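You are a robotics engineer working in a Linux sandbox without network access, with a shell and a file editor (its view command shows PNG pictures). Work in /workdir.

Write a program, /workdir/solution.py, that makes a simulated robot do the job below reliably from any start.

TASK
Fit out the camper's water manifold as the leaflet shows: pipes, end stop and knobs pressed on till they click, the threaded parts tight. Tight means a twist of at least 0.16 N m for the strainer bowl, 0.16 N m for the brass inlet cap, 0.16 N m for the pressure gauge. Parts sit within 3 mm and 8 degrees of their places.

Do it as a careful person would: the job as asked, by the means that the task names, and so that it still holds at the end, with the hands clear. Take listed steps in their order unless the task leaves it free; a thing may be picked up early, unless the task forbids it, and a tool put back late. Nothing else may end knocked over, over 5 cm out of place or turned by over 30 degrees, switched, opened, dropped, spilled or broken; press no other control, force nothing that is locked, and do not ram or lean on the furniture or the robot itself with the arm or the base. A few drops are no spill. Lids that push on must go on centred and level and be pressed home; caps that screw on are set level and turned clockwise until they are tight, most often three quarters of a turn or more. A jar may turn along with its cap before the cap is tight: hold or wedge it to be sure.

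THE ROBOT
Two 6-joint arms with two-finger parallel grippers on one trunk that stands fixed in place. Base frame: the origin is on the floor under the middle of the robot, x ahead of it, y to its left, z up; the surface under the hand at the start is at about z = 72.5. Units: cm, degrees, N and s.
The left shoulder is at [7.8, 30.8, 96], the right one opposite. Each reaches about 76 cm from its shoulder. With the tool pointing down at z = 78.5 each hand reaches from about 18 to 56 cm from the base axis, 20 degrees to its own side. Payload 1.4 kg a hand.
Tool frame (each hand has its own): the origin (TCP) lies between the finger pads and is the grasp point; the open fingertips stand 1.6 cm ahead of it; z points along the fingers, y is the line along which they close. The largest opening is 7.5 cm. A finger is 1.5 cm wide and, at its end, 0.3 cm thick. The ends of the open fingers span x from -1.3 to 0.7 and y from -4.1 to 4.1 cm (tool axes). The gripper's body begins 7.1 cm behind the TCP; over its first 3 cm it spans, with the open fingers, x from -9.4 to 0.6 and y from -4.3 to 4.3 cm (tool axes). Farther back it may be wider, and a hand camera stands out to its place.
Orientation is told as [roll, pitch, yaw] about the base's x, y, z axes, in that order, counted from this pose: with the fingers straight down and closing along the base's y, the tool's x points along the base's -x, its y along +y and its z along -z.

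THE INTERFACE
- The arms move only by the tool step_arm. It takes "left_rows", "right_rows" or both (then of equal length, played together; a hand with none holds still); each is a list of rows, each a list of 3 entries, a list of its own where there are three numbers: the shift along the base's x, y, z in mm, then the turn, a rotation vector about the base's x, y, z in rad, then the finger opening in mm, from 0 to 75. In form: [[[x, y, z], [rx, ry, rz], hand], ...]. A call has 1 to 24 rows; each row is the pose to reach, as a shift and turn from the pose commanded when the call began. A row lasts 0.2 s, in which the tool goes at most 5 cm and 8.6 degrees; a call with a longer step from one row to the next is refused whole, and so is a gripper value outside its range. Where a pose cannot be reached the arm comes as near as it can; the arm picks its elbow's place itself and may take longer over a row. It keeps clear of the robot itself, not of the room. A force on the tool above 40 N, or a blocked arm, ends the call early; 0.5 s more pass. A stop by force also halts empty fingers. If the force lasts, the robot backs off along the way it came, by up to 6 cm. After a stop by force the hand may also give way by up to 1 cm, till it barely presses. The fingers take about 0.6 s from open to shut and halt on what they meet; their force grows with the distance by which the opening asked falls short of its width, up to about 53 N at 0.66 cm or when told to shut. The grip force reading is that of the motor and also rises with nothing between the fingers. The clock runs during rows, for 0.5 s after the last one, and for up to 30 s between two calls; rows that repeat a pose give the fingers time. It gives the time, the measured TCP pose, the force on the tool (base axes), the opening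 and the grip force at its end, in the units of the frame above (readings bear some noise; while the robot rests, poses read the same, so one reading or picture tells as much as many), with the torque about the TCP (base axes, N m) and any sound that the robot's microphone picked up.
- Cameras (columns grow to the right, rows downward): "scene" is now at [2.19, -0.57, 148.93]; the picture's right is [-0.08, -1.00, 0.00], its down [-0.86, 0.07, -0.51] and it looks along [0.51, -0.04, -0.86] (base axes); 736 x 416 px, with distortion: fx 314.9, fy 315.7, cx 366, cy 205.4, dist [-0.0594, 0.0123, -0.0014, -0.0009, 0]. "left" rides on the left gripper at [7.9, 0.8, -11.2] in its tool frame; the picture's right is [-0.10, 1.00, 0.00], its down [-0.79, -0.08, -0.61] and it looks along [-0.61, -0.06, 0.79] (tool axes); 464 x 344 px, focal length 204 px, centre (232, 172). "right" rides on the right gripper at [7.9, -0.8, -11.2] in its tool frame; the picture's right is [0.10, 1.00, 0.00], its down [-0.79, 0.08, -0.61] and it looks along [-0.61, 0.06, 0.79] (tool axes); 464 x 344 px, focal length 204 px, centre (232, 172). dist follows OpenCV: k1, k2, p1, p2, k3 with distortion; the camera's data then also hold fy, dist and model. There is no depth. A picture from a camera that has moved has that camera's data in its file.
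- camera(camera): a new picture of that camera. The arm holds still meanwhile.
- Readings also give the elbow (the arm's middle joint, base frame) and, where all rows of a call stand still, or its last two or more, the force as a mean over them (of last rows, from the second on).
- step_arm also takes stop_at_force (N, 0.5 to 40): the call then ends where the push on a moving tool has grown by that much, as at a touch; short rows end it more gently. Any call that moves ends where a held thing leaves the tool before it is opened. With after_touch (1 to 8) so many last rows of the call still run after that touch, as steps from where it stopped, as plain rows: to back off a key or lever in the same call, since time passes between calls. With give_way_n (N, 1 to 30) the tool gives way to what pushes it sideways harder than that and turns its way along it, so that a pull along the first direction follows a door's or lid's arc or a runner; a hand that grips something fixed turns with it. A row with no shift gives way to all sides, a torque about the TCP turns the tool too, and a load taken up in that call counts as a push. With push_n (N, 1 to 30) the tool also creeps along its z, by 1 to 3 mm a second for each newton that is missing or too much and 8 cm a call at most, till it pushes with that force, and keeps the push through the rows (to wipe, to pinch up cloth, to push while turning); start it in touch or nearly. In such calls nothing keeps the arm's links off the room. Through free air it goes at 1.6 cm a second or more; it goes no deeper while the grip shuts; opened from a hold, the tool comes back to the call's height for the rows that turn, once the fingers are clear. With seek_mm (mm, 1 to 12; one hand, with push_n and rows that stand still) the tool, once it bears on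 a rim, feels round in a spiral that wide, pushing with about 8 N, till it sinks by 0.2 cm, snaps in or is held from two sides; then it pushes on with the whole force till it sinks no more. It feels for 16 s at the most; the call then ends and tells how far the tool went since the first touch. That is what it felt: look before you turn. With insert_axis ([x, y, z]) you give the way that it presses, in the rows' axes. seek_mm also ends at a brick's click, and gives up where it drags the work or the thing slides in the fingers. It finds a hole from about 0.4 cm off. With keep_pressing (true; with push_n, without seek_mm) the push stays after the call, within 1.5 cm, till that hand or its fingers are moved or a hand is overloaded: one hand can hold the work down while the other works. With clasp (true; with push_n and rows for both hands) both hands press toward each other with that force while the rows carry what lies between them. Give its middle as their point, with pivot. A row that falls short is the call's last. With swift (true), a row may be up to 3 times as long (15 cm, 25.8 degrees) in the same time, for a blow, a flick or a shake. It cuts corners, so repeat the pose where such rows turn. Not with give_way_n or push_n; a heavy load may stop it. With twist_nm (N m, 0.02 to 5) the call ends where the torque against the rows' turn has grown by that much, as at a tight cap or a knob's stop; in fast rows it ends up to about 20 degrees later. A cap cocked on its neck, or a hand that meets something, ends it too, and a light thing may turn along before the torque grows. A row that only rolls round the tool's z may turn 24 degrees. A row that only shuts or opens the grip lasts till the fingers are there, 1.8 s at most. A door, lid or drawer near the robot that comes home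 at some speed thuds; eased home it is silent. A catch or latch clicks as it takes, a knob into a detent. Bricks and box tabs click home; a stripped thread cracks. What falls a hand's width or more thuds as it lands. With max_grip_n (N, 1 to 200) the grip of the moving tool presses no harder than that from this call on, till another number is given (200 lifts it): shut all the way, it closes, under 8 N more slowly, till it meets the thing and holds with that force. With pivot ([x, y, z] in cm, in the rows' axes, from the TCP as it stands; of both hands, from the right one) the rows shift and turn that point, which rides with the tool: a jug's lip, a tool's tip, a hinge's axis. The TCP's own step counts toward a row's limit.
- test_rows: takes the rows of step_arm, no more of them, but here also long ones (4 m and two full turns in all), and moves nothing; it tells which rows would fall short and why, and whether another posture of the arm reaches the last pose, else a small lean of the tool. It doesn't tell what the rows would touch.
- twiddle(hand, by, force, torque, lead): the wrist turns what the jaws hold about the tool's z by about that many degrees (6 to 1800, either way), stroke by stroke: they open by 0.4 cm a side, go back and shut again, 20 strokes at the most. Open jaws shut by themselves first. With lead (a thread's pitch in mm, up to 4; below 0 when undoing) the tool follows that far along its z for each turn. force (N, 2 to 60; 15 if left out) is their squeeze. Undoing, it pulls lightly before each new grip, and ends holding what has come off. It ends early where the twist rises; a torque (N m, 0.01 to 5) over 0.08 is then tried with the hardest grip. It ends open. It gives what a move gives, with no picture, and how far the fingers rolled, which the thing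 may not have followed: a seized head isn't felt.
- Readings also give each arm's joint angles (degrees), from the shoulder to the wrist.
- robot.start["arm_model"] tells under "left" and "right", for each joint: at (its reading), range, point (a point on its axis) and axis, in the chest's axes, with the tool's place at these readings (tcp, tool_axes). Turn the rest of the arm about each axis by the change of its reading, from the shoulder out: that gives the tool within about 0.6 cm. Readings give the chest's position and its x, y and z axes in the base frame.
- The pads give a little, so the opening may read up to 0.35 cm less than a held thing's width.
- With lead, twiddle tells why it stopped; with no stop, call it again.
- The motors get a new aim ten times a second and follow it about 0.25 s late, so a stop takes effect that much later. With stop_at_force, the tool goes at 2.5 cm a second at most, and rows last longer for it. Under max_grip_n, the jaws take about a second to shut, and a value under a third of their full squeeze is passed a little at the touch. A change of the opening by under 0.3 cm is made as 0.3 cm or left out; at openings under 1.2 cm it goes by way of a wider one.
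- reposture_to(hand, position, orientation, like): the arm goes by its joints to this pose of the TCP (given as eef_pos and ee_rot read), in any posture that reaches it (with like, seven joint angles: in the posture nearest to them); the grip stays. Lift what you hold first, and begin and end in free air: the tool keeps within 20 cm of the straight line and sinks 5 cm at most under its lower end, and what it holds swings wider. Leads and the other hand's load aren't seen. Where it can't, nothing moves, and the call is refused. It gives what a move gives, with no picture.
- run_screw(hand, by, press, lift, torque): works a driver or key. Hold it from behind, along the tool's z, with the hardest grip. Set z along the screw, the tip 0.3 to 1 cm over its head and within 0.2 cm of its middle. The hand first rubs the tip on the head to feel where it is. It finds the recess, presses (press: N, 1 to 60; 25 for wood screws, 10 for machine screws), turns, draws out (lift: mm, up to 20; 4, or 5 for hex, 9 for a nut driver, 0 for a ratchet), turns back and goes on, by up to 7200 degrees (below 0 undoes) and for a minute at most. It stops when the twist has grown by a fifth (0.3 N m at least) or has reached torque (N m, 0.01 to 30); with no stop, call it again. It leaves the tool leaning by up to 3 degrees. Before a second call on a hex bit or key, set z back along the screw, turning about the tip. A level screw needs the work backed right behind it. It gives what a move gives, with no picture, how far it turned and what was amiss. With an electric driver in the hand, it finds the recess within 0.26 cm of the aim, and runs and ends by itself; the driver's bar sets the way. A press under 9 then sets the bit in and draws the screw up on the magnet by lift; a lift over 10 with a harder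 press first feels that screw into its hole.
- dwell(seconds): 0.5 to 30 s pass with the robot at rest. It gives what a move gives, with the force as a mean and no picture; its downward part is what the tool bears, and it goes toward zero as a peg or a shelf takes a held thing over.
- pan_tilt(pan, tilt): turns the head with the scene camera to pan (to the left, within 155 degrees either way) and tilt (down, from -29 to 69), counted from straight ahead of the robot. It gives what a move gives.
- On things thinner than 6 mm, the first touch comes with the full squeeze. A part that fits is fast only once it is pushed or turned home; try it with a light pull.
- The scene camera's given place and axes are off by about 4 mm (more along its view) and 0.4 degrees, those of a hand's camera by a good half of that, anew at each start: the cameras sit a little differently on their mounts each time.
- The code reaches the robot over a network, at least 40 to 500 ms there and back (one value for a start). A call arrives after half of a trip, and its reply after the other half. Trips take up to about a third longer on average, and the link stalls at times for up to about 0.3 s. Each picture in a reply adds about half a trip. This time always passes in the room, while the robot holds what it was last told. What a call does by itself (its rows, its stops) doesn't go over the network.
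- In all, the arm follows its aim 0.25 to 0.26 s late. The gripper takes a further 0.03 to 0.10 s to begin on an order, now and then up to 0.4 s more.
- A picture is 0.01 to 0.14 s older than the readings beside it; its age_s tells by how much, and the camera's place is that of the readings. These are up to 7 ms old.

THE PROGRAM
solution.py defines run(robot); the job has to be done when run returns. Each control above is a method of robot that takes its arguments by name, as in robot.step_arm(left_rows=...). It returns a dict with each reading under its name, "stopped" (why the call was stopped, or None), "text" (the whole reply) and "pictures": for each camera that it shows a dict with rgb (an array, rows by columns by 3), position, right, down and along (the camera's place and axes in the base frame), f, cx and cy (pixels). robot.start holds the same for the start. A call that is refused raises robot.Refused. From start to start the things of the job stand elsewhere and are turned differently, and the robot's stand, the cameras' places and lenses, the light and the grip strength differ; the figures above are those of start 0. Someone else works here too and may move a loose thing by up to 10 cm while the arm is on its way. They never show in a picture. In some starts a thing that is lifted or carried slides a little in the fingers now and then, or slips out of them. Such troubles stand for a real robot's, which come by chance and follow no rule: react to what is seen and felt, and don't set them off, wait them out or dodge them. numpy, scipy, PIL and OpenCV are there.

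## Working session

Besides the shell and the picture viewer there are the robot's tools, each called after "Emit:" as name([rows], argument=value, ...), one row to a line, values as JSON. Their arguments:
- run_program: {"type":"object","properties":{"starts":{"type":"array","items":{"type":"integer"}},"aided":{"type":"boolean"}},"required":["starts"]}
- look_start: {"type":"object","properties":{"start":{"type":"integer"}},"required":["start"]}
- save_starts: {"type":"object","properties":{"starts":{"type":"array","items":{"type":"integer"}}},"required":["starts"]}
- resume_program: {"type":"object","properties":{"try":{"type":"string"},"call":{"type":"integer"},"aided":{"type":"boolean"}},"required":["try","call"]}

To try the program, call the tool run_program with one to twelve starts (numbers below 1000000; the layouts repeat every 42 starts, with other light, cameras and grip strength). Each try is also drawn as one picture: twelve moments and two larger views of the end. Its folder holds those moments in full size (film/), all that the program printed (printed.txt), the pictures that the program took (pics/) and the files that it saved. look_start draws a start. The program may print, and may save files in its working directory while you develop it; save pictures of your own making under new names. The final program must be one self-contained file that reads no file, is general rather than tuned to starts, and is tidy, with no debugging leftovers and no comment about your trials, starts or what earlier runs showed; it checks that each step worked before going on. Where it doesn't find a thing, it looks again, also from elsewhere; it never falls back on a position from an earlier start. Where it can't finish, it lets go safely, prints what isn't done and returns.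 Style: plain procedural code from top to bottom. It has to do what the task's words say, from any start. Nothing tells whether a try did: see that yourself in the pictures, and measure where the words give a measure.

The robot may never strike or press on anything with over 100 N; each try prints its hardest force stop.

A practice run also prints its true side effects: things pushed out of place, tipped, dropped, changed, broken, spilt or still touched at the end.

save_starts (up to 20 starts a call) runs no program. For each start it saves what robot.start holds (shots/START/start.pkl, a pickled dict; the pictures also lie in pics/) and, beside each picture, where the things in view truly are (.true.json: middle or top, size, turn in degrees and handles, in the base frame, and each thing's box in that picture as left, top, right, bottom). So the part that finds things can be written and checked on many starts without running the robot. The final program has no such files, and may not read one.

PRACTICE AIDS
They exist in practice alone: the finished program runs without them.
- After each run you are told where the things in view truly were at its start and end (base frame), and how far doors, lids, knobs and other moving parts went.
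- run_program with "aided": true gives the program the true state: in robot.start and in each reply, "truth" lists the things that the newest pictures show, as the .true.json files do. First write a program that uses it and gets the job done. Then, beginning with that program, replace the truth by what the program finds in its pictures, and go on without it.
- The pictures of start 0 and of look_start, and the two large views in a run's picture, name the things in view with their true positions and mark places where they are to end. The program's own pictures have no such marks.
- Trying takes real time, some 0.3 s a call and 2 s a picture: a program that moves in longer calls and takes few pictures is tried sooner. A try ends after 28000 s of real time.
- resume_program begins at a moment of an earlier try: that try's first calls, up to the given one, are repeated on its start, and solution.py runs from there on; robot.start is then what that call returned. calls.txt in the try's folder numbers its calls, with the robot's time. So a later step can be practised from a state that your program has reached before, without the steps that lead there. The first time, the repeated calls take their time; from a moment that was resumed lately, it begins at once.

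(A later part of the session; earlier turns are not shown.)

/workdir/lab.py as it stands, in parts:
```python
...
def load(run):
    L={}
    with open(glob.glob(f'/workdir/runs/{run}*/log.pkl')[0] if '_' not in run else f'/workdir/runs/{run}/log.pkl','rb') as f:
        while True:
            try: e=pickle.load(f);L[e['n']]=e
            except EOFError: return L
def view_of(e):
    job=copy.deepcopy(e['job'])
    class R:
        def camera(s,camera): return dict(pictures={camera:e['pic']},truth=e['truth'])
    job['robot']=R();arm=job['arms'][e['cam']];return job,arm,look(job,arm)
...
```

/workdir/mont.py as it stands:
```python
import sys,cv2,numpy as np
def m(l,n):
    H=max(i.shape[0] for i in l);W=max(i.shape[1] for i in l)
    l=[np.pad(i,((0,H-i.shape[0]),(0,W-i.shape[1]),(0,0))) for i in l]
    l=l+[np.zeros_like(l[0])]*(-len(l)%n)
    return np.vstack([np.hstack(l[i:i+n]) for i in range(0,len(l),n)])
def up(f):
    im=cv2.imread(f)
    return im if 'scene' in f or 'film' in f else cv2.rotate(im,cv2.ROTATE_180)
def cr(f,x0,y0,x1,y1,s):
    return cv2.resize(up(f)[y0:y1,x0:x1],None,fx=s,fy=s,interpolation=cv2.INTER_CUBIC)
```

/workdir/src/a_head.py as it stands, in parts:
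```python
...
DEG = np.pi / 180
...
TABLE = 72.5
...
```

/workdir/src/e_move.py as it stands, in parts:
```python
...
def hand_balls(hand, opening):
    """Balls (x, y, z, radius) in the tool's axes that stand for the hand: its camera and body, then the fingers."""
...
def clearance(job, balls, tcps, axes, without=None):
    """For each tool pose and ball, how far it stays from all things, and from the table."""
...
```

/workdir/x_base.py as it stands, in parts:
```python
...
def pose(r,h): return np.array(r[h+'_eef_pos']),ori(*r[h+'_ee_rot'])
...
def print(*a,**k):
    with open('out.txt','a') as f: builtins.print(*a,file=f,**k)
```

Emit:
run_program(starts=[0,4,11,24,1,18,27,37], aided=true)

```text
start 0: the program ran to its end; ended at 256 s after 92 calls; force stops 0; side effects: none; picture: runs/019_start0/film.png
truly, at the start (base frame, cm): strainer screen middle [57.3, 30.2, 74.3], turned -94.0 degrees; blue pipe middle [41.6, -29.5, 76.3], turned -91.0 degrees; blue valve knob middle [42.0, 17.3, 73.6], turned 163.0 degrees; blue pipe middle [47.0, -29.5, 76.3], turned -91.0 degrees; blue valve knob middle [43.2, 26.9, 73.6], turned -168.0 degrees; red pipe middle [41.5, -36.1, 76.3], turned -91.0 degrees; red valve knob middle [35.1, 10.2, 73.6], turned 39.0 degrees; red pipe middle [46.9, -36.1, 76.3], turned -91.0 degrees; red valve knob middle [48.9, 23.5, 73.6], turned -159.0 degrees; strainer bowl middle [56.9, 16.8, 74.7], turned -18.0 degrees; brass inlet cap middle [33.6, -6.8, 73.2], turned -131.0 degrees; pressure gauge middle [34.3, -27.0, 74.2], turned 2.0 degrees; parts board middle [47.0, -32.8, 73.5], turned -91.0 degrees; manifold panel middle [49.3, -7.0, 75.4], turned -90.0 degrees
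truly, at the end (base frame, cm): strainer screen middle [57.3, 30.2, 74.3], turned -94.0 degrees; blue pipe middle [41.6, -29.5, 76.3], turned -91.0 degrees; blue valve knob middle [42.0, 17.3, 73.6], turned 163.0 degrees; blue pipe middle [47.0, -29.5, 76.3], turned -91.0 degrees; blue valve knob middle [43.2, 26.9, 73.6], turned -168.0 degrees; red pipe middle [41.5, -36.1, 76.3], turned -91.0 degrees; red valve knob middle [35.1, 10.2, 73.6], turned 39.0 degrees; red pipe middle [46.9, -36.1, 76.3], turned -91.0 degrees; red valve knob middle [48.9, 23.5, 73.6], turned -159.0 degrees; end stop middle [53.1, -20.5, 78.0], turned 123.0 degrees; strainer bowl middle [56.9, 16.8, 74.7], turned -18.0 degrees; brass inlet cap middle [33.6, -6.8, 73.2], turned -131.0 degrees; pressure gauge middle [34.3, -27.0, 74.2], turned 2.0 degrees; manifold panel middle [49.2, -6.9, 75.4], turned -90.0 degrees; parts board middle [47.0, -32.8, 73.5], turned -91.0 degrees; leaflet middle [78.6, -14.2, 85.8], turned -97.0 degrees

start 4: the program ran to its end; ended at 628 s after 145 calls; force stops 0; side effects: none; picture: runs/019_start4/film.png
truly, at the start (base frame, cm): strainer screen middle [37.7, 22.9, 74.3], turned -116.0 degrees; blue pipe middle [41.3, -23.1, 76.3], turned -96.0 degrees; blue valve knob middle [54.4, 27.5, 73.6], turned -70.0 degrees; blue pipe middle [46.7, -23.7, 76.3], turned -96.0 degrees; blue valve knob middle [55.9, 42.0, 73.6], turned 85.0 degrees; red pipe middle [40.6, -29.7, 76.3], turned -96.0 degrees; red valve knob middle [42.9, 9.2, 73.6], turned -10.0 degrees; red pipe middle [46.0, -30.3, 76.3], turned -96.0 degrees; red valve knob middle [43.2, 40.9, 73.6], turned -62.0 degrees; end stop middle [68.7, -3.6, 73.5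], turned 67.0 degrees; strainer bowl middle [36.6, 13.3, 74.7], turned -88.0 degrees; brass inlet cap middle [33.3, 6.6, 73.2], turned -160.0 degrees; pressure gauge middle [39.3, 0.4, 74.2], turned -152.0 degrees; parts board middle [46.3, -27.0, 73.5], turned -96.0 degrees; manifold panel middle [54.4, 3.0, 75.4], turned -90.0 degrees
truly, at the end (base frame, cm): strainer screen middle [37.7, 22.9, 74.3], turned -116.0 degrees; blue pipe middle [41.3, -23.1, 76.3], turned -96.0 degrees; blue valve knob middle [54.4, 27.5, 73.6], turned -70.0 degrees; blue pipe middle [46.7, -23.7, 76.3], turned -96.0 degrees; blue valve knob middle [55.9, 42.0, 73.6], turned 85.0 degrees; red pipe middle [40.6, -29.7, 76.3], turned -96.0 degrees; red valve knob middle [42.9, 9.2, 73.6], turned -10.0 degrees; red pipe middle [46.0, -30.3, 76.3], turned -96.0 degrees; red valve knob middle [43.2, 40.9, 73.6], turned -62.0 degrees; end stop middle [38.6, -8.9, 73.5], turned 14.0 degrees; strainer bowl middle [36.6, 13.3, 74.7], turned -88.0 degrees; brass inlet cap middle [33.3, 6.6, 73.2], turned -160.0 degrees; pressure gauge middle [39.3, 0.4, 74.2], turned -152.0 degrees; pump head middle [42.5, -60.0, 75.0], turned -90.0 degrees
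Looking things over again, since the right arm was stopped: stopped in row 19 (right hand): the arm was blocked (hand on something outside); the commanded pose is now the measured one.
Looking things over again, since the right arm was stopped: stopped in row 19 (right hand): the arm was blocked (hand on something outside); the commanded pose is now the measured one.
Looking things over again, since the right arm was stopped: stopped in row 19 (right hand): the arm was blocked (hand on something outside); the commanded pose is now the measured one.
Looking things over again, since the right arm was stopped: stopped in row 19 (right hand): the arm was blocked (hand on something outside); the commanded pose is now the measured one.
Looking things over again, since the right arm was stopped: stopped in row 19 (right hand): the arm was blocked (hand on something outside); the commanded pose is now the measured one.
Looking things over again, since the right arm was stopped: stopped in row 19 (right hand): the arm was blocked (hand on something outside); the commanded pose is now the measured one.
Not done: the end stop.
Not done: the blue pipe.
Not done: the blue pipe.
Not done: the red pipe.
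Not done: the red pipe.
Not done: the red knob.
Not done: the red knob.
Not done: the blue knob.
Not done: the blue knob.
Not done: the screen.
Not done: the bowl.
Not done: the gauge.
Not done: the cap.

start 11: the program ran to its end; ended at 224 s after 82 calls; force stops 0; side effects: none; picture: runs/019_start11/film.png
truly, at the start (base frame, cm): strainer screen middle [35.5, 0.6, 74.3], turned -22.0 degrees; blue pipe middle [42.5, -19.3, 76.3], turned -63.0 degrees; blue valve knob middle [36.1, 33.5, 73.6], turned -35.0 degrees; blue pipe middle [47.3, -16.9, 76.3], turned -63.0 degrees; blue valve knob middle [47.5, 46.7, 73.6], turned -57.0 degrees; red pipe middle [45.4, -25.2, 76.3], turned -63.0 degrees; red valve knob middle [40.5, 21.4, 73.6], turned -155.0 degrees; red pipe middle [50.3, -22.7, 76.3], turned -63.0 degrees; red valve knob middle [56.2, 31.7, 73.6], turned 105.0 degrees; end stop middle [65.6, 0.7, 73.5], turned 122.0 degrees; strainer bowl middle [66.3, 45.0, 74.7], turned -136.0 degrees; brass inlet cap middle [33.5, -24.4, 73.2], turned 135.0 degrees; pressure gauge middle [65.3, -24.1, 74.2], turned 92.0 degrees; pump head middle [42.5, -55.0, 75.0], turned -90.0 degrees; manifold panel middle [54.4, 8.0, 75.4], turned -90.0 degrees; furred valve plate middle [54.5, -56.0, 73.1], turned -90.0 degrees
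truly, at the end (base frame, cm): strainer screen middle [35.5, 0.6, 74.3], turned -22.0 degrees; blue pipe middle [42.5, -19.3, 76.3], turned -63.0 degrees; blue valve knob middle [36.1, 33.5, 73.6], turned -35.0 degrees; blue pipe middle [47.3, -16.9, 76.3], turned -63.0 degrees; blue valve knob middle [47.5, 46.7, 73.6], turned -57.0 degrees; red pipe middle [45.4, -25.2, 76.3], turned -63.0 degrees; red valve knob middle [40.5, 21.4, 73.6], turned -155.0 degrees; red pipe middle [50.3, -22.7, 76.3], turned -63.0 degrees; red valve knob middle [56.2, 31.7, 73.6], turned 105.0 degrees; end stop middle [58.1, -5.6, 78.0], turned 131.0 degrees; strainer bowl middle [66.3, 45.0, 74.7], turned -136.0 degrees; brass inlet cap middle [33.5, -24.4, 73.2], turned 135.0 degrees; pressure gauge middle [65.3, -24.1, 74.2], turned 92.0 degrees; manifold panel middle [54.2, 7.9, 75.4], turned -90.0 degrees; parts board middle [48.8, -19.8, 73.5], turned -63.0 degrees; leaflet middle [80.0, 0.7, 85.8], turned -88.0 degrees

start 24: the program ran to its end; ended at 292 s after 91 calls; force stops 0; side effects: none; picture: runs/019_start24/film.png
truly, at the start (base frame, cm): strainer screen middle [62.9, 27.0, 74.3], turned -74.0 degrees; blue pipe middle [41.6, -28.1, 76.3], turned -112.0 degrees; blue valve knob middle [43.3, 19.3, 73.6], turned 76.0 degrees; blue pipe middle [46.6, -30.1, 76.3], turned -112.0 degrees; blue valve knob middle [51.7, 23.0, 73.6], turned -101.0 degrees; red pipe middle [39.2, -34.2, 76.3], turned -112.0 degrees; red valve knob middle [37.8, 26.0, 73.6], turned -34.0 degrees; red pipe middle [44.2, -36.2, 76.3], turned -112.0 degrees; red valve knob middle [48.7, 34.1, 73.6], turned 29.0 degrees; end stop middle [66.6, -4.6, 73.5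], turned -102.0 degrees; strainer bowl middle [39.9, 4.1, 74.7], turned -59.0 degrees; brass inlet cap middle [36.0, -16.3, 73.2], turned -41.0 degrees; pressure gauge middle [66.9, -20.1, 74.2], turned -38.0 degrees; manifold panel middle [54.3, -2.0, 75.4], turned -90.0 degrees; parts board middle [45.4, -33.2, 73.5], turned -112.0 degrees
truly, at the end (base frame, cm): strainer screen middle [62.9, 27.0, 74.3], turned -74.0 degrees; blue pipe middle [41.6, -28.1, 76.3], turned -112.0 degrees; blue valve knob middle [43.3, 19.3, 73.6], turned 76.0 degrees; blue pipe middle [46.6, -30.1, 76.3], turned -112.0 degrees; blue valve knob middle [51.7, 23.0, 73.6], turned -101.0 degrees; red pipe middle [39.2, -34.2, 76.3], turned -112.0 degrees; red valve knob middle [37.8, 26.0, 73.6], turned -34.0 degrees; red pipe middle [44.2, -36.2, 76.3], turned -112.0 degrees; red valve knob middle [48.7, 34.1, 73.6], turned 29.0 degrees; end stop middle [58.3, -15.5, 78.0], turned -31.0 degrees; strainer bowl middle [39.9, 4.1, 74.7], turned -59.0 degrees; brass inlet cap middle [36.0, -16.3, 73.2], turned -41.0 degrees; pressure gauge middle [66.9, -20.1, 74.2], turned -38.0 degrees; manifold panel middle [54.3, -2.0, 75.4], turned -90.0 degrees; parts board middle [45.4, -33.2, 73.5], turned -112.0 degrees; leaflet middle [83.4, 8.8, 85.8], turned -87.0 degrees
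Looking things over again, since the fingers did not get hold of the end stop.

start 1: the program ran to its end; ended at 680 s after 193 calls; force stops 1, the hardest at 40 N; side effects: none; picture: runs/019_start1/film.png
truly, at the start (base frame, cm): blue pipe middle [44.6, -21.1, 76.3], turned -123.0 degrees; blue valve knob middle [40.0, 27.8, 73.6], turned 172.0 degrees; blue pipe middle [49.1, -24.0, 76.3], turned -123.0 degrees; blue valve knob middle [34.5, 31.9, 73.6], turned -108.0 degrees; red pipe middle [41.0, -26.6, 76.3], turned -123.0 degrees; red pipe middle [45.5, -29.5, 76.3], turned -123.0 degrees; red valve knob middle [50.9, 38.0, 73.6], turned -120.0 degrees; end stop middle [66.8, -9.7, 73.5], turned -130.0 degrees; strainer bowl middle [38.3, 18.7, 74.7], turned -133.0 degrees; brass inlet cap middle [61.7, -21.2, 73.2], turned -159.0 degrees; pressure gauge middle [41.6, -7.1, 74.2], turned -78.0 degrees; pump head middle [42.5, -60.0, 75.0], turned -90.0 degrees; parts board middle [47.3, -26.8, 73.5], turned -123.0 degrees; manifold panel middle [54.4, 3.0, 75.4], turned -90.0 degrees; furred valve plate middle [54.5, -61.0, 73.1], turned -90.0 degrees
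truly, at the end (base frame, cm): strainer screen middle [61.1, 27.7, 74.3], turned 134.0 degrees; blue pipe middle [44.6, -21.1, 76.3], turned -123.0 degrees; blue valve knob middle [40.0, 27.8, 73.6], turned 172.0 degrees; blue pipe middle [49.1, -24.0, 76.3], turned -123.0 degrees; blue valve knob middle [34.5, 31.9, 73.6], turned -108.0 degrees; red pipe middle [41.0, -26.6, 76.3], turned -123.0 degrees; red valve knob middle [53.9, 26.8, 73.6], turned -49.0 degrees; red pipe middle [45.5, -29.5, 76.3], turned -123.0 degrees; red valve knob middle [50.9, 38.0, 73.6], turned -120.0 degrees; end stop middle [38.2, -34.5, 73.6], turned 133.0 degrees; strainer bowl middle [38.3, 18.7, 74.7], turned -133.0 degrees; brass inlet cap middle [61.7, -21.2, 73.2], turned -159.0 degrees; pressure gauge middle [41.6, -7.1, 74.2], turned -78.0 degrees; pump head middle [42.5, -60.0, 75.0], turned -90.0 degrees
Looking things over again, since the end stop would not go onto its seat.
Looking things over again, since the right arm was stopped: stopped in row 19 (right hand): the arm was blocked (hand on something outside); the commanded pose is now the measured one.
Looking things over again, since the right arm was stopped: stopped in row 5 (right hand): the force on the tool passed its limit at 40 N (the readings are from after the stop); the commanded pose is now the measured one.
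Looking things over again, since the right arm was stopped: stopped in row 19 (right hand): the arm was blocked (hand on something outside); the commanded pose is now the measured one.
Looking things over again, since the right arm was stopped: stopped in row 19 (right hand): the arm was blocked (hand on something outside); the commanded pose is now the measured one.
Looking things over again, since the right arm was stopped: stopped in row 19 (right hand): the arm was blocked (hand on something outside); the commanded pose is now the measured one.
Not done: the end stop.
Not done: the blue pipe.
Not done: the blue pipe.
Not done: the red pipe.
Not done: the red pipe.
Not done: the red knob.
Not done: the red knob.
Not done: the blue knob.
Not done: the blue knob.
Not done: the screen.
Not done: the bowl.
Not done: the gauge.
Not done: the cap.

start 18: the program ran to its end; ended at 297 s after 96 calls; force stops 0; side effects: none; picture: runs/019_start18/film.png
truly, at the start (base frame, cm): strainer screen middle [47.7, 34.2, 74.3], turned -114.0 degrees; blue pipe middle [48.8, -9.4, 76.3], turned -82.0 degrees; blue valve knob middle [42.4, 34.1, 73.6], turned -67.0 degrees; blue pipe middle [54.1, -8.7, 76.3], turned -82.0 degrees; blue valve knob middle [56.9, 43.1, 73.6], turned -148.0 degrees; red pipe middle [49.7, -16.0, 76.3], turned -82.0 degrees; red valve knob middle [35.2, 36.9, 73.6], turned -83.0 degrees; red pipe middle [55.0, -15.3, 76.3], turned -82.0 degrees; red valve knob middle [43.3, 39.9, 73.6], turned 178.0 degrees; end stop middle [74.9, -22.6, 73.5], turned -28.0 degrees; strainer bowl middle [55.4, 49.9, 74.7], turned 177.0 degrees; brass inlet cap middle [40.8, 10.7, 73.2], turned -136.0 degrees; pressure gauge middle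 [38.2, -18.4, 74.2], turned -19.0 degrees; pump head middle [42.5, -50.0, 75.0], turned -90.0 degrees; manifold panel middle [54.4, 13.0, 75.4], turned -90.0 degrees; furred valve plate middle [54.5, -51.0, 73.1], turned -90.0 degrees
truly, at the end (base frame, cm): strainer screen middle [47.7, 34.2, 74.3], turned -114.0 degrees; blue pipe middle [48.8, -9.4, 76.3], turned -82.0 degrees; blue valve knob middle [42.4, 34.1, 73.6], turned -67.0 degrees; blue pipe middle [54.1, -8.7, 76.3], turned -82.0 degrees; blue valve knob middle [56.9, 43.1, 73.6], turned -148.0 degrees; red pipe middle [49.7, -16.0, 76.3], turned -82.0 degrees; red valve knob middle [35.2, 36.9, 73.6], turned -83.0 degrees; red pipe middle [55.0, -15.3, 76.3], turned -82.0 degrees; red valve knob middle [43.3, 39.9, 73.6], turned 178.0 degrees; end stop middle [58.3, -0.5, 78.0], turned -81.0 degrees; strainer bowl middle [55.4, 49.9, 74.7], turned 177.0 degrees; brass inlet cap middle [40.8, 10.7, 73.2], turned -136.0 degrees; pressure gauge middle [38.2, -18.4, 74.2], turned -19.0 degrees; parts board middle [54.6, -12.0, 73.5], turned -82.0 degrees; manifold panel middle [54.4, 13.0, 75.4], turned -90.0 degrees; leaflet middle [79.1, 3.8, 85.8], turned -97.0 degrees
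Looking things over again, since the end stop is not where it was seen.

start 27: the program ran to its end; ended at 382 s after 81 calls; force stops 0; side effects: none; picture: runs/019_start27/film.png
truly, at the start (base frame, cm): strainer screen middle [34.8, 32.7, 74.3], turned -129.0 degrees; blue pipe middle [34.4, -29.6, 76.3], turned -77.0 degrees; blue valve knob middle [44.0, 20.6, 73.6], turned 99.0 degrees; blue pipe middle [39.7, -28.3, 76.3], turned -77.0 degrees; blue valve knob middle [32.0, 26.1, 73.6], turned 149.0 degrees; red pipe middle [36.0, -36.0, 76.3], turned -77.0 degrees; red valve knob middle [62.8, 14.6, 73.6], turned 151.0 degrees; red pipe middle [41.2, -34.7, 76.3], turned -77.0 degrees; red valve knob middle [46.8, 29.9, 73.6], turned -146.0 degrees; end stop middle [47.9, -23.5, 73.6], turned 159.0 degrees; strainer bowl middle [35.7, 18.5, 74.7], turned -152.0 degrees; brass inlet cap middle [32.1, -11.9, 73.2], turned -27.0 degrees; pressure gauge middle [56.2, -39.4, 74.2], turned 123.0 degrees; parts board middle [40.5, -31.5, 73.5], turned -77.0 degrees; manifold panel middle [49.3, -2.0, 75.4], turned -90.0 degrees; pump head middle [37.5, -65.0, 75.0], turned -90.0 degrees
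truly, at the end (base frame, cm): strainer screen middle [34.8, 32.7, 74.3], turned -129.0 degrees; blue pipe middle [34.4, -29.6, 76.3], turned -77.0 degrees; blue valve knob middle [44.0, 20.6, 73.6], turned 99.0 degrees; blue pipe middle [39.7, -28.3, 76.3], turned -77.0 degrees; blue valve knob middle [32.0, 26.1, 73.6], turned 149.0 degrees; red pipe middle [36.0, -36.0, 76.3], turned -77.0 degrees; red valve knob middle [62.8, 14.6, 73.6], turned 151.0 degrees; red pipe middle [41.2, -34.7, 76.3], turned -77.0 degrees; red valve knob middle [46.8, 29.9, 73.6], turned -146.0 degrees; end stop middle [47.9, -23.5, 73.6], turned 159.0 degrees; strainer bowl middle [35.7, 18.5, 74.7], turned -152.0 degrees; brass inlet cap middle [32.1, -11.9, 73.2], turned -27.0 degrees; pressure gauge middle [56.2, -39.4, 74.2], turned 123.0 degrees; pump head middle [37.5, -65.0, 75.0], turned -90.0 degrees; parts board middle [40.5, -31.5, 73.5], turned -77.0 degrees; furred valve plate middle [49.5, -66.0, 73.1], turned -90.0 degrees
Looking things over again, since what was taken for the end stop has another outline.
Looking things over again, since what was taken for the end stop has another outline.
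Looking things over again, since what was taken for the end stop has another outline.
Looking things over again, since what was taken for the end stop has another outline.
Looking things over again, since what was taken for the end stop has another outline.
Looking things over again, since what was taken for the end stop has another outline.
Not done: the end stop.
Not done: the blue pipe.
Not done: the blue pipe.
Not done: the red pipe.
Not done: the red pipe.
Not done: the red knob.
Not done: the red knob.
Not done: the blue knob.
Not done: the blue knob.
Not done: the screen.
Not done: the bowl.
Not done: the gauge.
Not done: the cap.

start 37: the program ran to its end; ended at 428 s after 102 calls; force stops 0; side effects: none; picture: runs/019_start37/film.png
truly, at the start (base frame, cm): strainer screen middle [54.5, 33.2, 74.3], turned -33.0 degrees; blue pipe middle [40.3, -33.8, 76.3], turned -76.0 degrees; blue valve knob middle [56.4, 15.6, 73.6], turned -95.0 degrees; blue pipe middle [45.6, -32.5, 76.3], turned -76.0 degrees; blue valve knob middle [36.5, 15.3, 73.6], turned -56.0 degrees; red pipe middle [41.9, -40.2, 76.3], turned -76.0 degrees; red valve knob middle [43.9, 16.6, 73.6], turned 32.0 degrees; red pipe middle [47.1, -38.9, 76.3], turned -76.0 degrees; red valve knob middle [51.6, 25.5, 73.6], turned -66.0 degrees; strainer bowl middle [37.5, 5.8, 74.7], turned 133.0 degrees; brass inlet cap middle [34.2, -3.9, 73.2], turned 77.0 degrees; pressure gauge middle [35.9, -42.9, 74.6], turned 115.0 degrees; parts board middle [46.4, -35.7, 73.5], turned -76.0 degrees; manifold panel middle [54.3, -7.0, 75.4], turned -90.0 degrees
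truly, at the end (base frame, cm): strainer screen middle [54.5, 33.2, 74.3], turned -33.0 degrees; blue pipe middle [40.3, -33.8, 76.3], turned -76.0 degrees; blue valve knob middle [56.4, 15.6, 73.6], turned -95.0 degrees; blue pipe middle [45.6, -32.5, 76.3], turned -76.0 degrees; blue valve knob middle [36.5, 15.3, 73.6], turned -56.0 degrees; red pipe middle [41.9, -40.2, 76.3], turned -76.0 degrees; red valve knob middle [43.9, 16.6, 73.6], turned 32.0 degrees; red pipe middle [47.1, -38.9, 76.3], turned -76.0 degrees; red valve knob middle [51.6, 25.5, 73.6], turned -66.0 degrees; end stop middle [71.6, -40.9, 73.5], turned -5.0 degrees; strainer bowl middle [37.5, 5.8, 74.7], turned 133.0 degrees; brass inlet cap middle [34.2, -3.9, 73.2], turned 77.0 degrees; pressure gauge middle [35.9, -42.9, 74.6], turned 115.0 degrees; pump head middle [42.5, -70.0, 75.0], turned -90.0 degrees; parts board middle [46.4, -35.7, 73.5], turned -76.0 degrees
Looking things over again, since the end stop is not between the fingers.
Looking things over again, since the fingers did not get hold of the end stop.
Looking things over again, since the end stop is not between the fingers.
Looking things over again, since the end stop is not where it was seen.
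Looking things over again, since the end stop is not where it was seen.
Looking things over again, since the end stop is not between the fingers.
Not done: the end stop.
Not done: the blue pipe.
Not done: the blue pipe.
Not done: the red pipe.
Not done: the red pipe.
Not done: the red knob.
Not done: the red knob.
Not done: the blue knob.
Not done: the blue knob.
Not done: the screen.
Not done: the bowl.
Not done: the gauge.
Not done: the cap.
```

```bash
cd /workdir; cat > o.sh <<'E'
f=$(ls -d runs/$1 runs/$1_* 2>/dev/null | head -1)/out.txt
sed -e 's/  */ /g' -e 's/\[ /[/g' -e 's/ \]/]/g' -e 's/array//g' -e 's/; the commanded pose.*//' -e 's/stopped in row/row/' -e 's/ (\(left\|right\) hand)//' -e 's/ yaw [-0-9.]*$//' $f | grep -v "lens 0.[7-9]\|lens 1\|leaflet 0\|panel 0.[7-9]\|CALIB\|SURVEY \[\]"
E
sh o.sh 019_start4 | cut -c1-200 | head -22; echo; sh o.sh 019_start1 | cut -c1-200 | head -42;  echo; sh o.sh 019_start27 | cut -c1-200 | head -6; echo; sh o.sh 019_start37 | cut -c1-200 | head -24
```

```text
[8] locate left 0.1 43 drift [0. 0. 0.]
[18] locate right 0.08 36 drift [0. 0. 0.]
[22] PLAN ('end stop', 4.0, -13.5) right phi -24 y 0.48 pad 4.4 pick 10.18 total 24.53 from [70.89 -2.92] to (([40.62, -9.94, 73.26]), ([-0.86, 0.5 , 0.14]))
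[25] sight end stop ax [-0.9 -0.4 0.17] 0.59 0.64 | err [1.9 0.6 -0.2] tilt 81 71.9
[29] low end stop ax [-0.9 -0.4 0.16] 0.59 off [1.45 -1.02 -2.23] 0 | err [2.3 2. -0.7] tilt 81 71.9
[31] low end stop ax [-0.9 -0.41 0.15] 0.62 off [0.39 0.84 -0.06] 0 | err [2.6 2.1 -0.8] tilt 81 71.9
[37] load end stop ax [-0.86 0.51 0.11] 0.65 slid [-0.47 -0.66 0.11] | err [4.4 -2.5 0.5] tilt 82 76.2
[40] PLAN ('end stop', 4.0, -13.5) right phi 40 y 0.0 pad 0.0 pick 2.83 total 6.83 from [40.63 -9.85] to None
[44] sight end stop ax [-0.85 0.5 0.14] 0.74 0.89 | err [2.5 -2.2 0.2] tilt 81 71.9
[46] settle [2.97 2.99 7.2]
[47] settle [2.85 3.47 7.69]
[48] low end stop ax [-0.84 0.51 0.15] 0.55 off [-2.46 -5.39 -8.82] 0 | err [3.2 -2.2 -0.9] tilt 81 71.9
[49] settle [3.17 3.82 9.33]
[50] settle [3.17 3.52 9.11]
[51] low end stop ax [-0.84 0.52 0.16] 0.62 off [-2.6 -6.13 -10.51] 0 | err [3.4 -2.2 -1.7] tilt 81 71.9
[52] settle [3.31 4.7 10.41]
[53] >> {} ['row 19: the arm was blocked (hand on something outside) C=M'] [37.93, -7.74, 75.09] F [0.3, 0.8, 2.6] M [0.2, 0.21, 0.08] w 3.9 0.0
[53] SETBACK the right arm was stopped: row 19: the arm was blocked (hand on something outside)
[57] PLAN ('end stop', 4.0, -13.5) right phi 40 y 0.0 pad 0.3 pick 2.82 total 6.64 from [40.39 -10.31] to None
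[61] sight end stop ax [-0.85 0.5 0.15] 0.75 0.76 | err [2.4 -2.4 0.1] tilt 81 71.9
[63] settle [2.3 2.55 8.]
[64] settle [2.38 2.63 8.94]

[8] locate left 0.1 40 drift [0. 0. 0.]
[18] locate right 0.15 63 drift [0. 0. 0.]
[22] PLAN ('end stop', 4.0, -13.5) right phi 90 y 0.96 pad 4.24 pick 5.57 total 18.44 from [67.19 -11.81] to (([37.94, -16.62, 73.26]), ([-0.5 , 0.86, 0.14]))
[25] sight end stop ax [-0.06 0.99 0.14] 0.58 0.61 | err [1.2 -0.8 -0.] tilt 81 71.9
[29] locate right 0.53 55 drift [-0.02 -0.01 -0.01]
[29] low end stop ax [-0.08 0.99 0.15] 0.49 off [2.39 1.73 1.8] 0 | err [3.9 -1.3 -1.2] tilt 81 71.9
[31] low end stop ax [-0.05 0.99 0.16] 0.49 off [-0.9 2.38 -0.23] 0 | err [2.9 -0.1 -0.] tilt 81 71.9
[37] load end stop ax [-0.5 0.86 0.11] 0.78 slid [1.51 0.2 -0.82] | err [3.4 1.5 -1.3] tilt 83 76.4
[40] PLAN ('end stop', 4.0, -13.5) right phi 40 y 0.0 pad 0.3 pick 2.81 total 6.53 from [38. -16.66] to None
[43] sight end stop ax [-0.5 0.85 0.15] 0.79 0.91 | err [0.5 -1.7 -0.8] tilt 81 71.9
[45] settle [0.68 -0.46 7.59]
[46] settle [0.83 0.35 7.49]
[47] low end stop ax [-0.5 0.85 0.16] 0.84 off [0.07 -2.14 -7.14] 0 | err [0.2 -0.2 -1.1] tilt 81 71.9
[48] settle [1.23 0.82 8.78]
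[49] settle [1.31 0.61 8.04]
[50] low end stop ax [-0.49 0.85 0.17] 0.78 off [-0.73 -2.33 -7.93] 0 | err [0.6 -0.1 -1.5] tilt 81 71.9
[51] settle [1.09 0.66 8.24]
[52] settle [1.01 0.87 8.08]
[53] low end stop ax [-0.49 0.85 0.19] 0.88 off [-1.36 -2.69 -8.64] 0 | err [-0.1 -0.3 -2.7] tilt 81 71.9
[58] settle [-6.39 -2.89 -47.57]
[61] locate right 0.29 115 drift [0. -0.02 0.01]
[61] locate right 0.87 383 drift [7.51 -3.25 2.77]
[61] load end stop ax [11.4 2.2] 0.78 slid [12.23 1.24 -3.29] MULTI | err [3.8 -2. -0.8] tilt 28 83.1
[65] load end stop ax [2.3 0.4] 0.97 slid [1.38 -0.12 -2.22] | err [1.7 -2.3 -0.2] tilt 17 78.2
[80] NOT entered [0.46 1.24 -3.48]
[81] pull [-0.19 -0.09 0.5]
[82] load end stop ax [-0.3 0.2] 0.83 slid [1.48 -0.52 -2.44] | err [1.7 -3.6 -0.] tilt 16 78.3
[97] NOT entered [-1.26 0.17 -3.09]
[98] pull [-0.3 -0.12 0.47]
[99] load end stop ax [-0. -0.3] 0.97 slid [1.01 -0.48 -1.75] | err [2.6 -3. -0.3] tilt 18 78.2
[114] NOT entered [0.17 0.52 -3.54]
[115] pull [-0.39 0.01 0.32]
[116] load end stop ax [-0.4 -0.4] 0.91 slid [0.49 -0.49 -1.12] | err [2.9 -3.2 -0.4] tilt 20 78.1
[116] SETBACK the end stop would not go onto its seat
[120] load end stop ax [-0.49 -0.86 0.13] 0.93 slid [0.95 -0.54 -2.17] | err [-2.9 -2.5 -2.2] tilt 103 77.3
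[125] PLAN ('end stop', 4.0, -13.5) right phi 40 y 0.0 pad 0.3 pick 2.72 total 6.53 from [39.19 -33.01] to None
[128] sight end stop ax [-0.52 -0.84 0.15] 0.78 0.87 | err [-2.4 -2. -0.9] tilt 81 71.7
[131] settle [2.93 -2.05 5.82]
[132] low end stop ax [-0.52 -0.84 0.16] 0.85 off [-0.75 1.03 -6.59] 0 | err [-2. -2.1 -2.] tilt 81 71.7
[133] settle [3.62 -3.27 7.17]
[134] settle [3.74 -3.49 6.29]
[135] low end stop ax [-0.51 -0.84 0.18] 0.91 off [-2.22 2.91 -6.85] 0 | err [-2.3 -1.5 -3.1] tilt 81 71.7

[8] locate left 0.08 35 drift [0. 0. 0.]
[18] locate right 0.06 33 drift [0. 0. 0.]
[22] PLAN ('end stop', 4.0, -13.5) right phi 64 y 0.0 pad 0.9 pick 7.35 total 16.03 from [45.91 -23.22] to None
[25] sight end stop ax [0.87 -0.47 0.14] 0.74 0.78 | err [-3.8 -3.5 -0.7] tilt 81 72.1
[25] PLAN ('end stop', 4.0, -13.5) right phi 90 y -0.96 pad 4.24 pick 4.75 total 16.98 from [45.88 -22.96] to (([52.87, -48. , 73.26]), ([-0.99, 0. , 0.14]))
[28] sight end stop ax [0.92 -0.38 0.14] 0.34 0.2 | err [-20.2 -15.6 19.2] tilt 81 72.1

[7] locate left 0.16 53 drift [0. 0. 0.]
[9] locate left 0.6 91 drift [0. 0. -0.]
[17] locate right 0.12 54 drift [0. 0. 0.]
[21] PLAN ('end stop', 4.0, -13.5) right phi -44 y 0.0 pad 2.0 pick 9.05 total 15.55 from [70.92 -41.96] to None
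[24] sight end stop ax [-0.13 0.98 0.14] 0.7 0.72 | err [-4.3 11.8 0.2] tilt 81 71.9
[24] PLAN ('end stop', 4.0, -13.5) right phi -52 y 0.0 pad 2.0 pick 8.23 total 16.55 from [70.21 -41.28] to None
[27] sight end stop ax [-0.11 0.98 0.15] 0.64 0.58 | err [-4.7 13.6 -0.] tilt 81 71.9
[30] low end stop ax [-0.11 0.98 0.15] 0.0 off [0.69 -0.14 -1.31] 0.39 | err [-4.7 13.6 -0.] tilt 81 71.9
[30] SETBACK the end stop is not between the fingers
[33] PLAN ('end stop', 4.0, -13.5) right phi -44 y 0.0 pad 2.0 pick 9.17 total 15.74 from [70.92 -41.96] to None
[37] sight end stop ax [-0.08 0.99 0.14] 0.57 0.5 | err [-3.9 15.1 0.2] tilt 81 71.9
[37] PLAN ('end stop', 4.0, -13.5) right phi -56 y 0.0 pad 2.0 pick 8.34 total 17.66 from [70.16 -40.96] to None
[40] sight end stop ax [-0.12 0.98 0.15] 0.65 0.7 | err [-4.3 13.5 0.1] tilt 81 71.9
[43] low end stop ax [-0.16 0.97 0.16] 0.85 off [1.87 -1.68 -3.09] 0.38 | err [-3.4 12.8 -2.1] tilt 81 71.9
[45] low end stop ax [-0.18 0.97 0.16] 0.47 off [2.25 -1.03 1.21] 0.38 | err [-2.8 12.8 -2.4] tilt 81 71.9
[47] grasp 0.0 2.24
[48] SETBACK the fingers did not get hold of the end stop
[51] PLAN ('end stop', 4.0, -13.5) right phi -52 y 0.0 pad 2.0 pick 10.28 total 18.7 from [72.18 -42.3] to None
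[55] sight end stop ax [0.04 0.99 0.15] 0.57 0.6 | err [-5.1 14. 0.1] tilt 81 71.7
[55] PLAN ('end stop', 4.0, -13.5) right phi -60 y 0.0 pad 2.0 pick 10.19 total 20.53 from [71.02 -41.37] to None
[58] sight end stop ax [-0.03 0.99 0.14] 0.41 0.86 | err [-5.1 15.4 0.2] tilt 81 71.7
[61] low end stop ax [-0.03 0.99 0.14] 0.0 off [-0.07 -1.36 -0.22] 0.48 | err [-5.1 15.4 0.2] tilt 81 71.7
[61] SETBACK the end stop is not between the fingers
[64] PLAN ('end stop', 4.0, -13.5) right phi -52 y 0.0 pad 2.0 pick 10.28 total 18.7 from [72.18 -42.3] to None
```

```bash
cd /workdir && export OMP_NUM_THREADS=1 && cat > tmp/q.py <<'E'
import sys;sys.path.insert(0,'.')
from lab import *
for r,ns in (('019_start4',(48,51)),('019_start1',(47,50,53,132,135)),('018_start14',(27,28)),('017_start14',(28,))):
    L=load(r)
    for n in ns:
        if n not in L: continue
        job,arm,v=view_of(L[n]);tcp,ax=v['tool'];b=hand_balls(arm['hand'],arm['opening'])
        print(r,n,v['anchored'],'down in tool',-ax[2],'tcp height',round(tcp[2]-TABLE,2),'model low',clearance(job,b,tcp[None],ax[None])[1].min().round(2),(v['joints']/DEG).round())
E
python tmp/q.py; ls runs/019_start4/film runs/019_start4/pics | head -30; python - <<'E'
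import mont,cv2,glob
from lab import load
L=load('019_start4');L1=load('019_start1');L2=load('019_start27');L3=load('019_start37')
g=lambda L,n:cv2.rotate(L[n]['pic']['rgb'][...,::-1].copy(),cv2.ROTATE_180)
cv2.imwrite('tmp/a.png',mont.m([g(L,51),g(L1,53),g(L1,61),g(L2,28),g(L3,27),g(L3,30)],3))
E
```

```text
019_start4 48 True down in tool [-0.68  0.02  0.74] tcp height 2.55 model low 1.19 [ 57.  50.  23. -74. -42.  93.]
019_start4 51 True down in tool [-0.68  0.02  0.73] tcp height 2.63 model low 1.29 [ 57.  50.  22. -74. -43.  94.]
019_start1 47 False down in tool [-0.67  0.01  0.74] tcp height 2.53 model low 1.18 [ 52.  56.   9. -45. -37.  66.]
019_start1 50 False down in tool [-0.68  0.01  0.74] tcp height 2.55 model low 1.21 [ 52.  56.   8. -45. -38.  65.]
019_start1 53 False down in tool [-0.68 -0.    0.74] tcp height 2.46 model low 1.13 [ 52.  57.   8. -44. -37.  66.]
019_start1 132 False down in tool [-0.67 -0.    0.74] tcp height 2.39 model low 1.06 [-38.  46.  35. -73.  44. -79.]
019_start1 135 False down in tool [-0.67 -0.    0.74] tcp height 2.26 model low 0.94 [-38.  46.  35. -74.  44. -80.]
018_start14 27 False down in tool [-0.38  0.    0.93] tcp height 2.25 model low 0.7 [  3.  70. -35. -19. -14.  43.]
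017_start14 28 False down in tool [-0.31  0.    0.95] tcp height 2.09 model low 0.51 [  2.  66. -28. -25. -12.  44.]
runs/019_start4/film:
00_0s.png
01_25s.png
02_54s.png
03_106s.png
04_137s.png
05_174s.png
06_232s.png
07_284s.png
08_370s.png
09_448s.png
10_539s.png
11_628s.png

runs/019_start4/pics:
000_left.json
000_left.png
000_right.json
000_right.png
000_scene.json
000_scene.png
007_scene.json
007_scene.png
011_left.json
011_left.png
012_left.json
012_left.png
015_left.json
015_left.png
018_left.json
```

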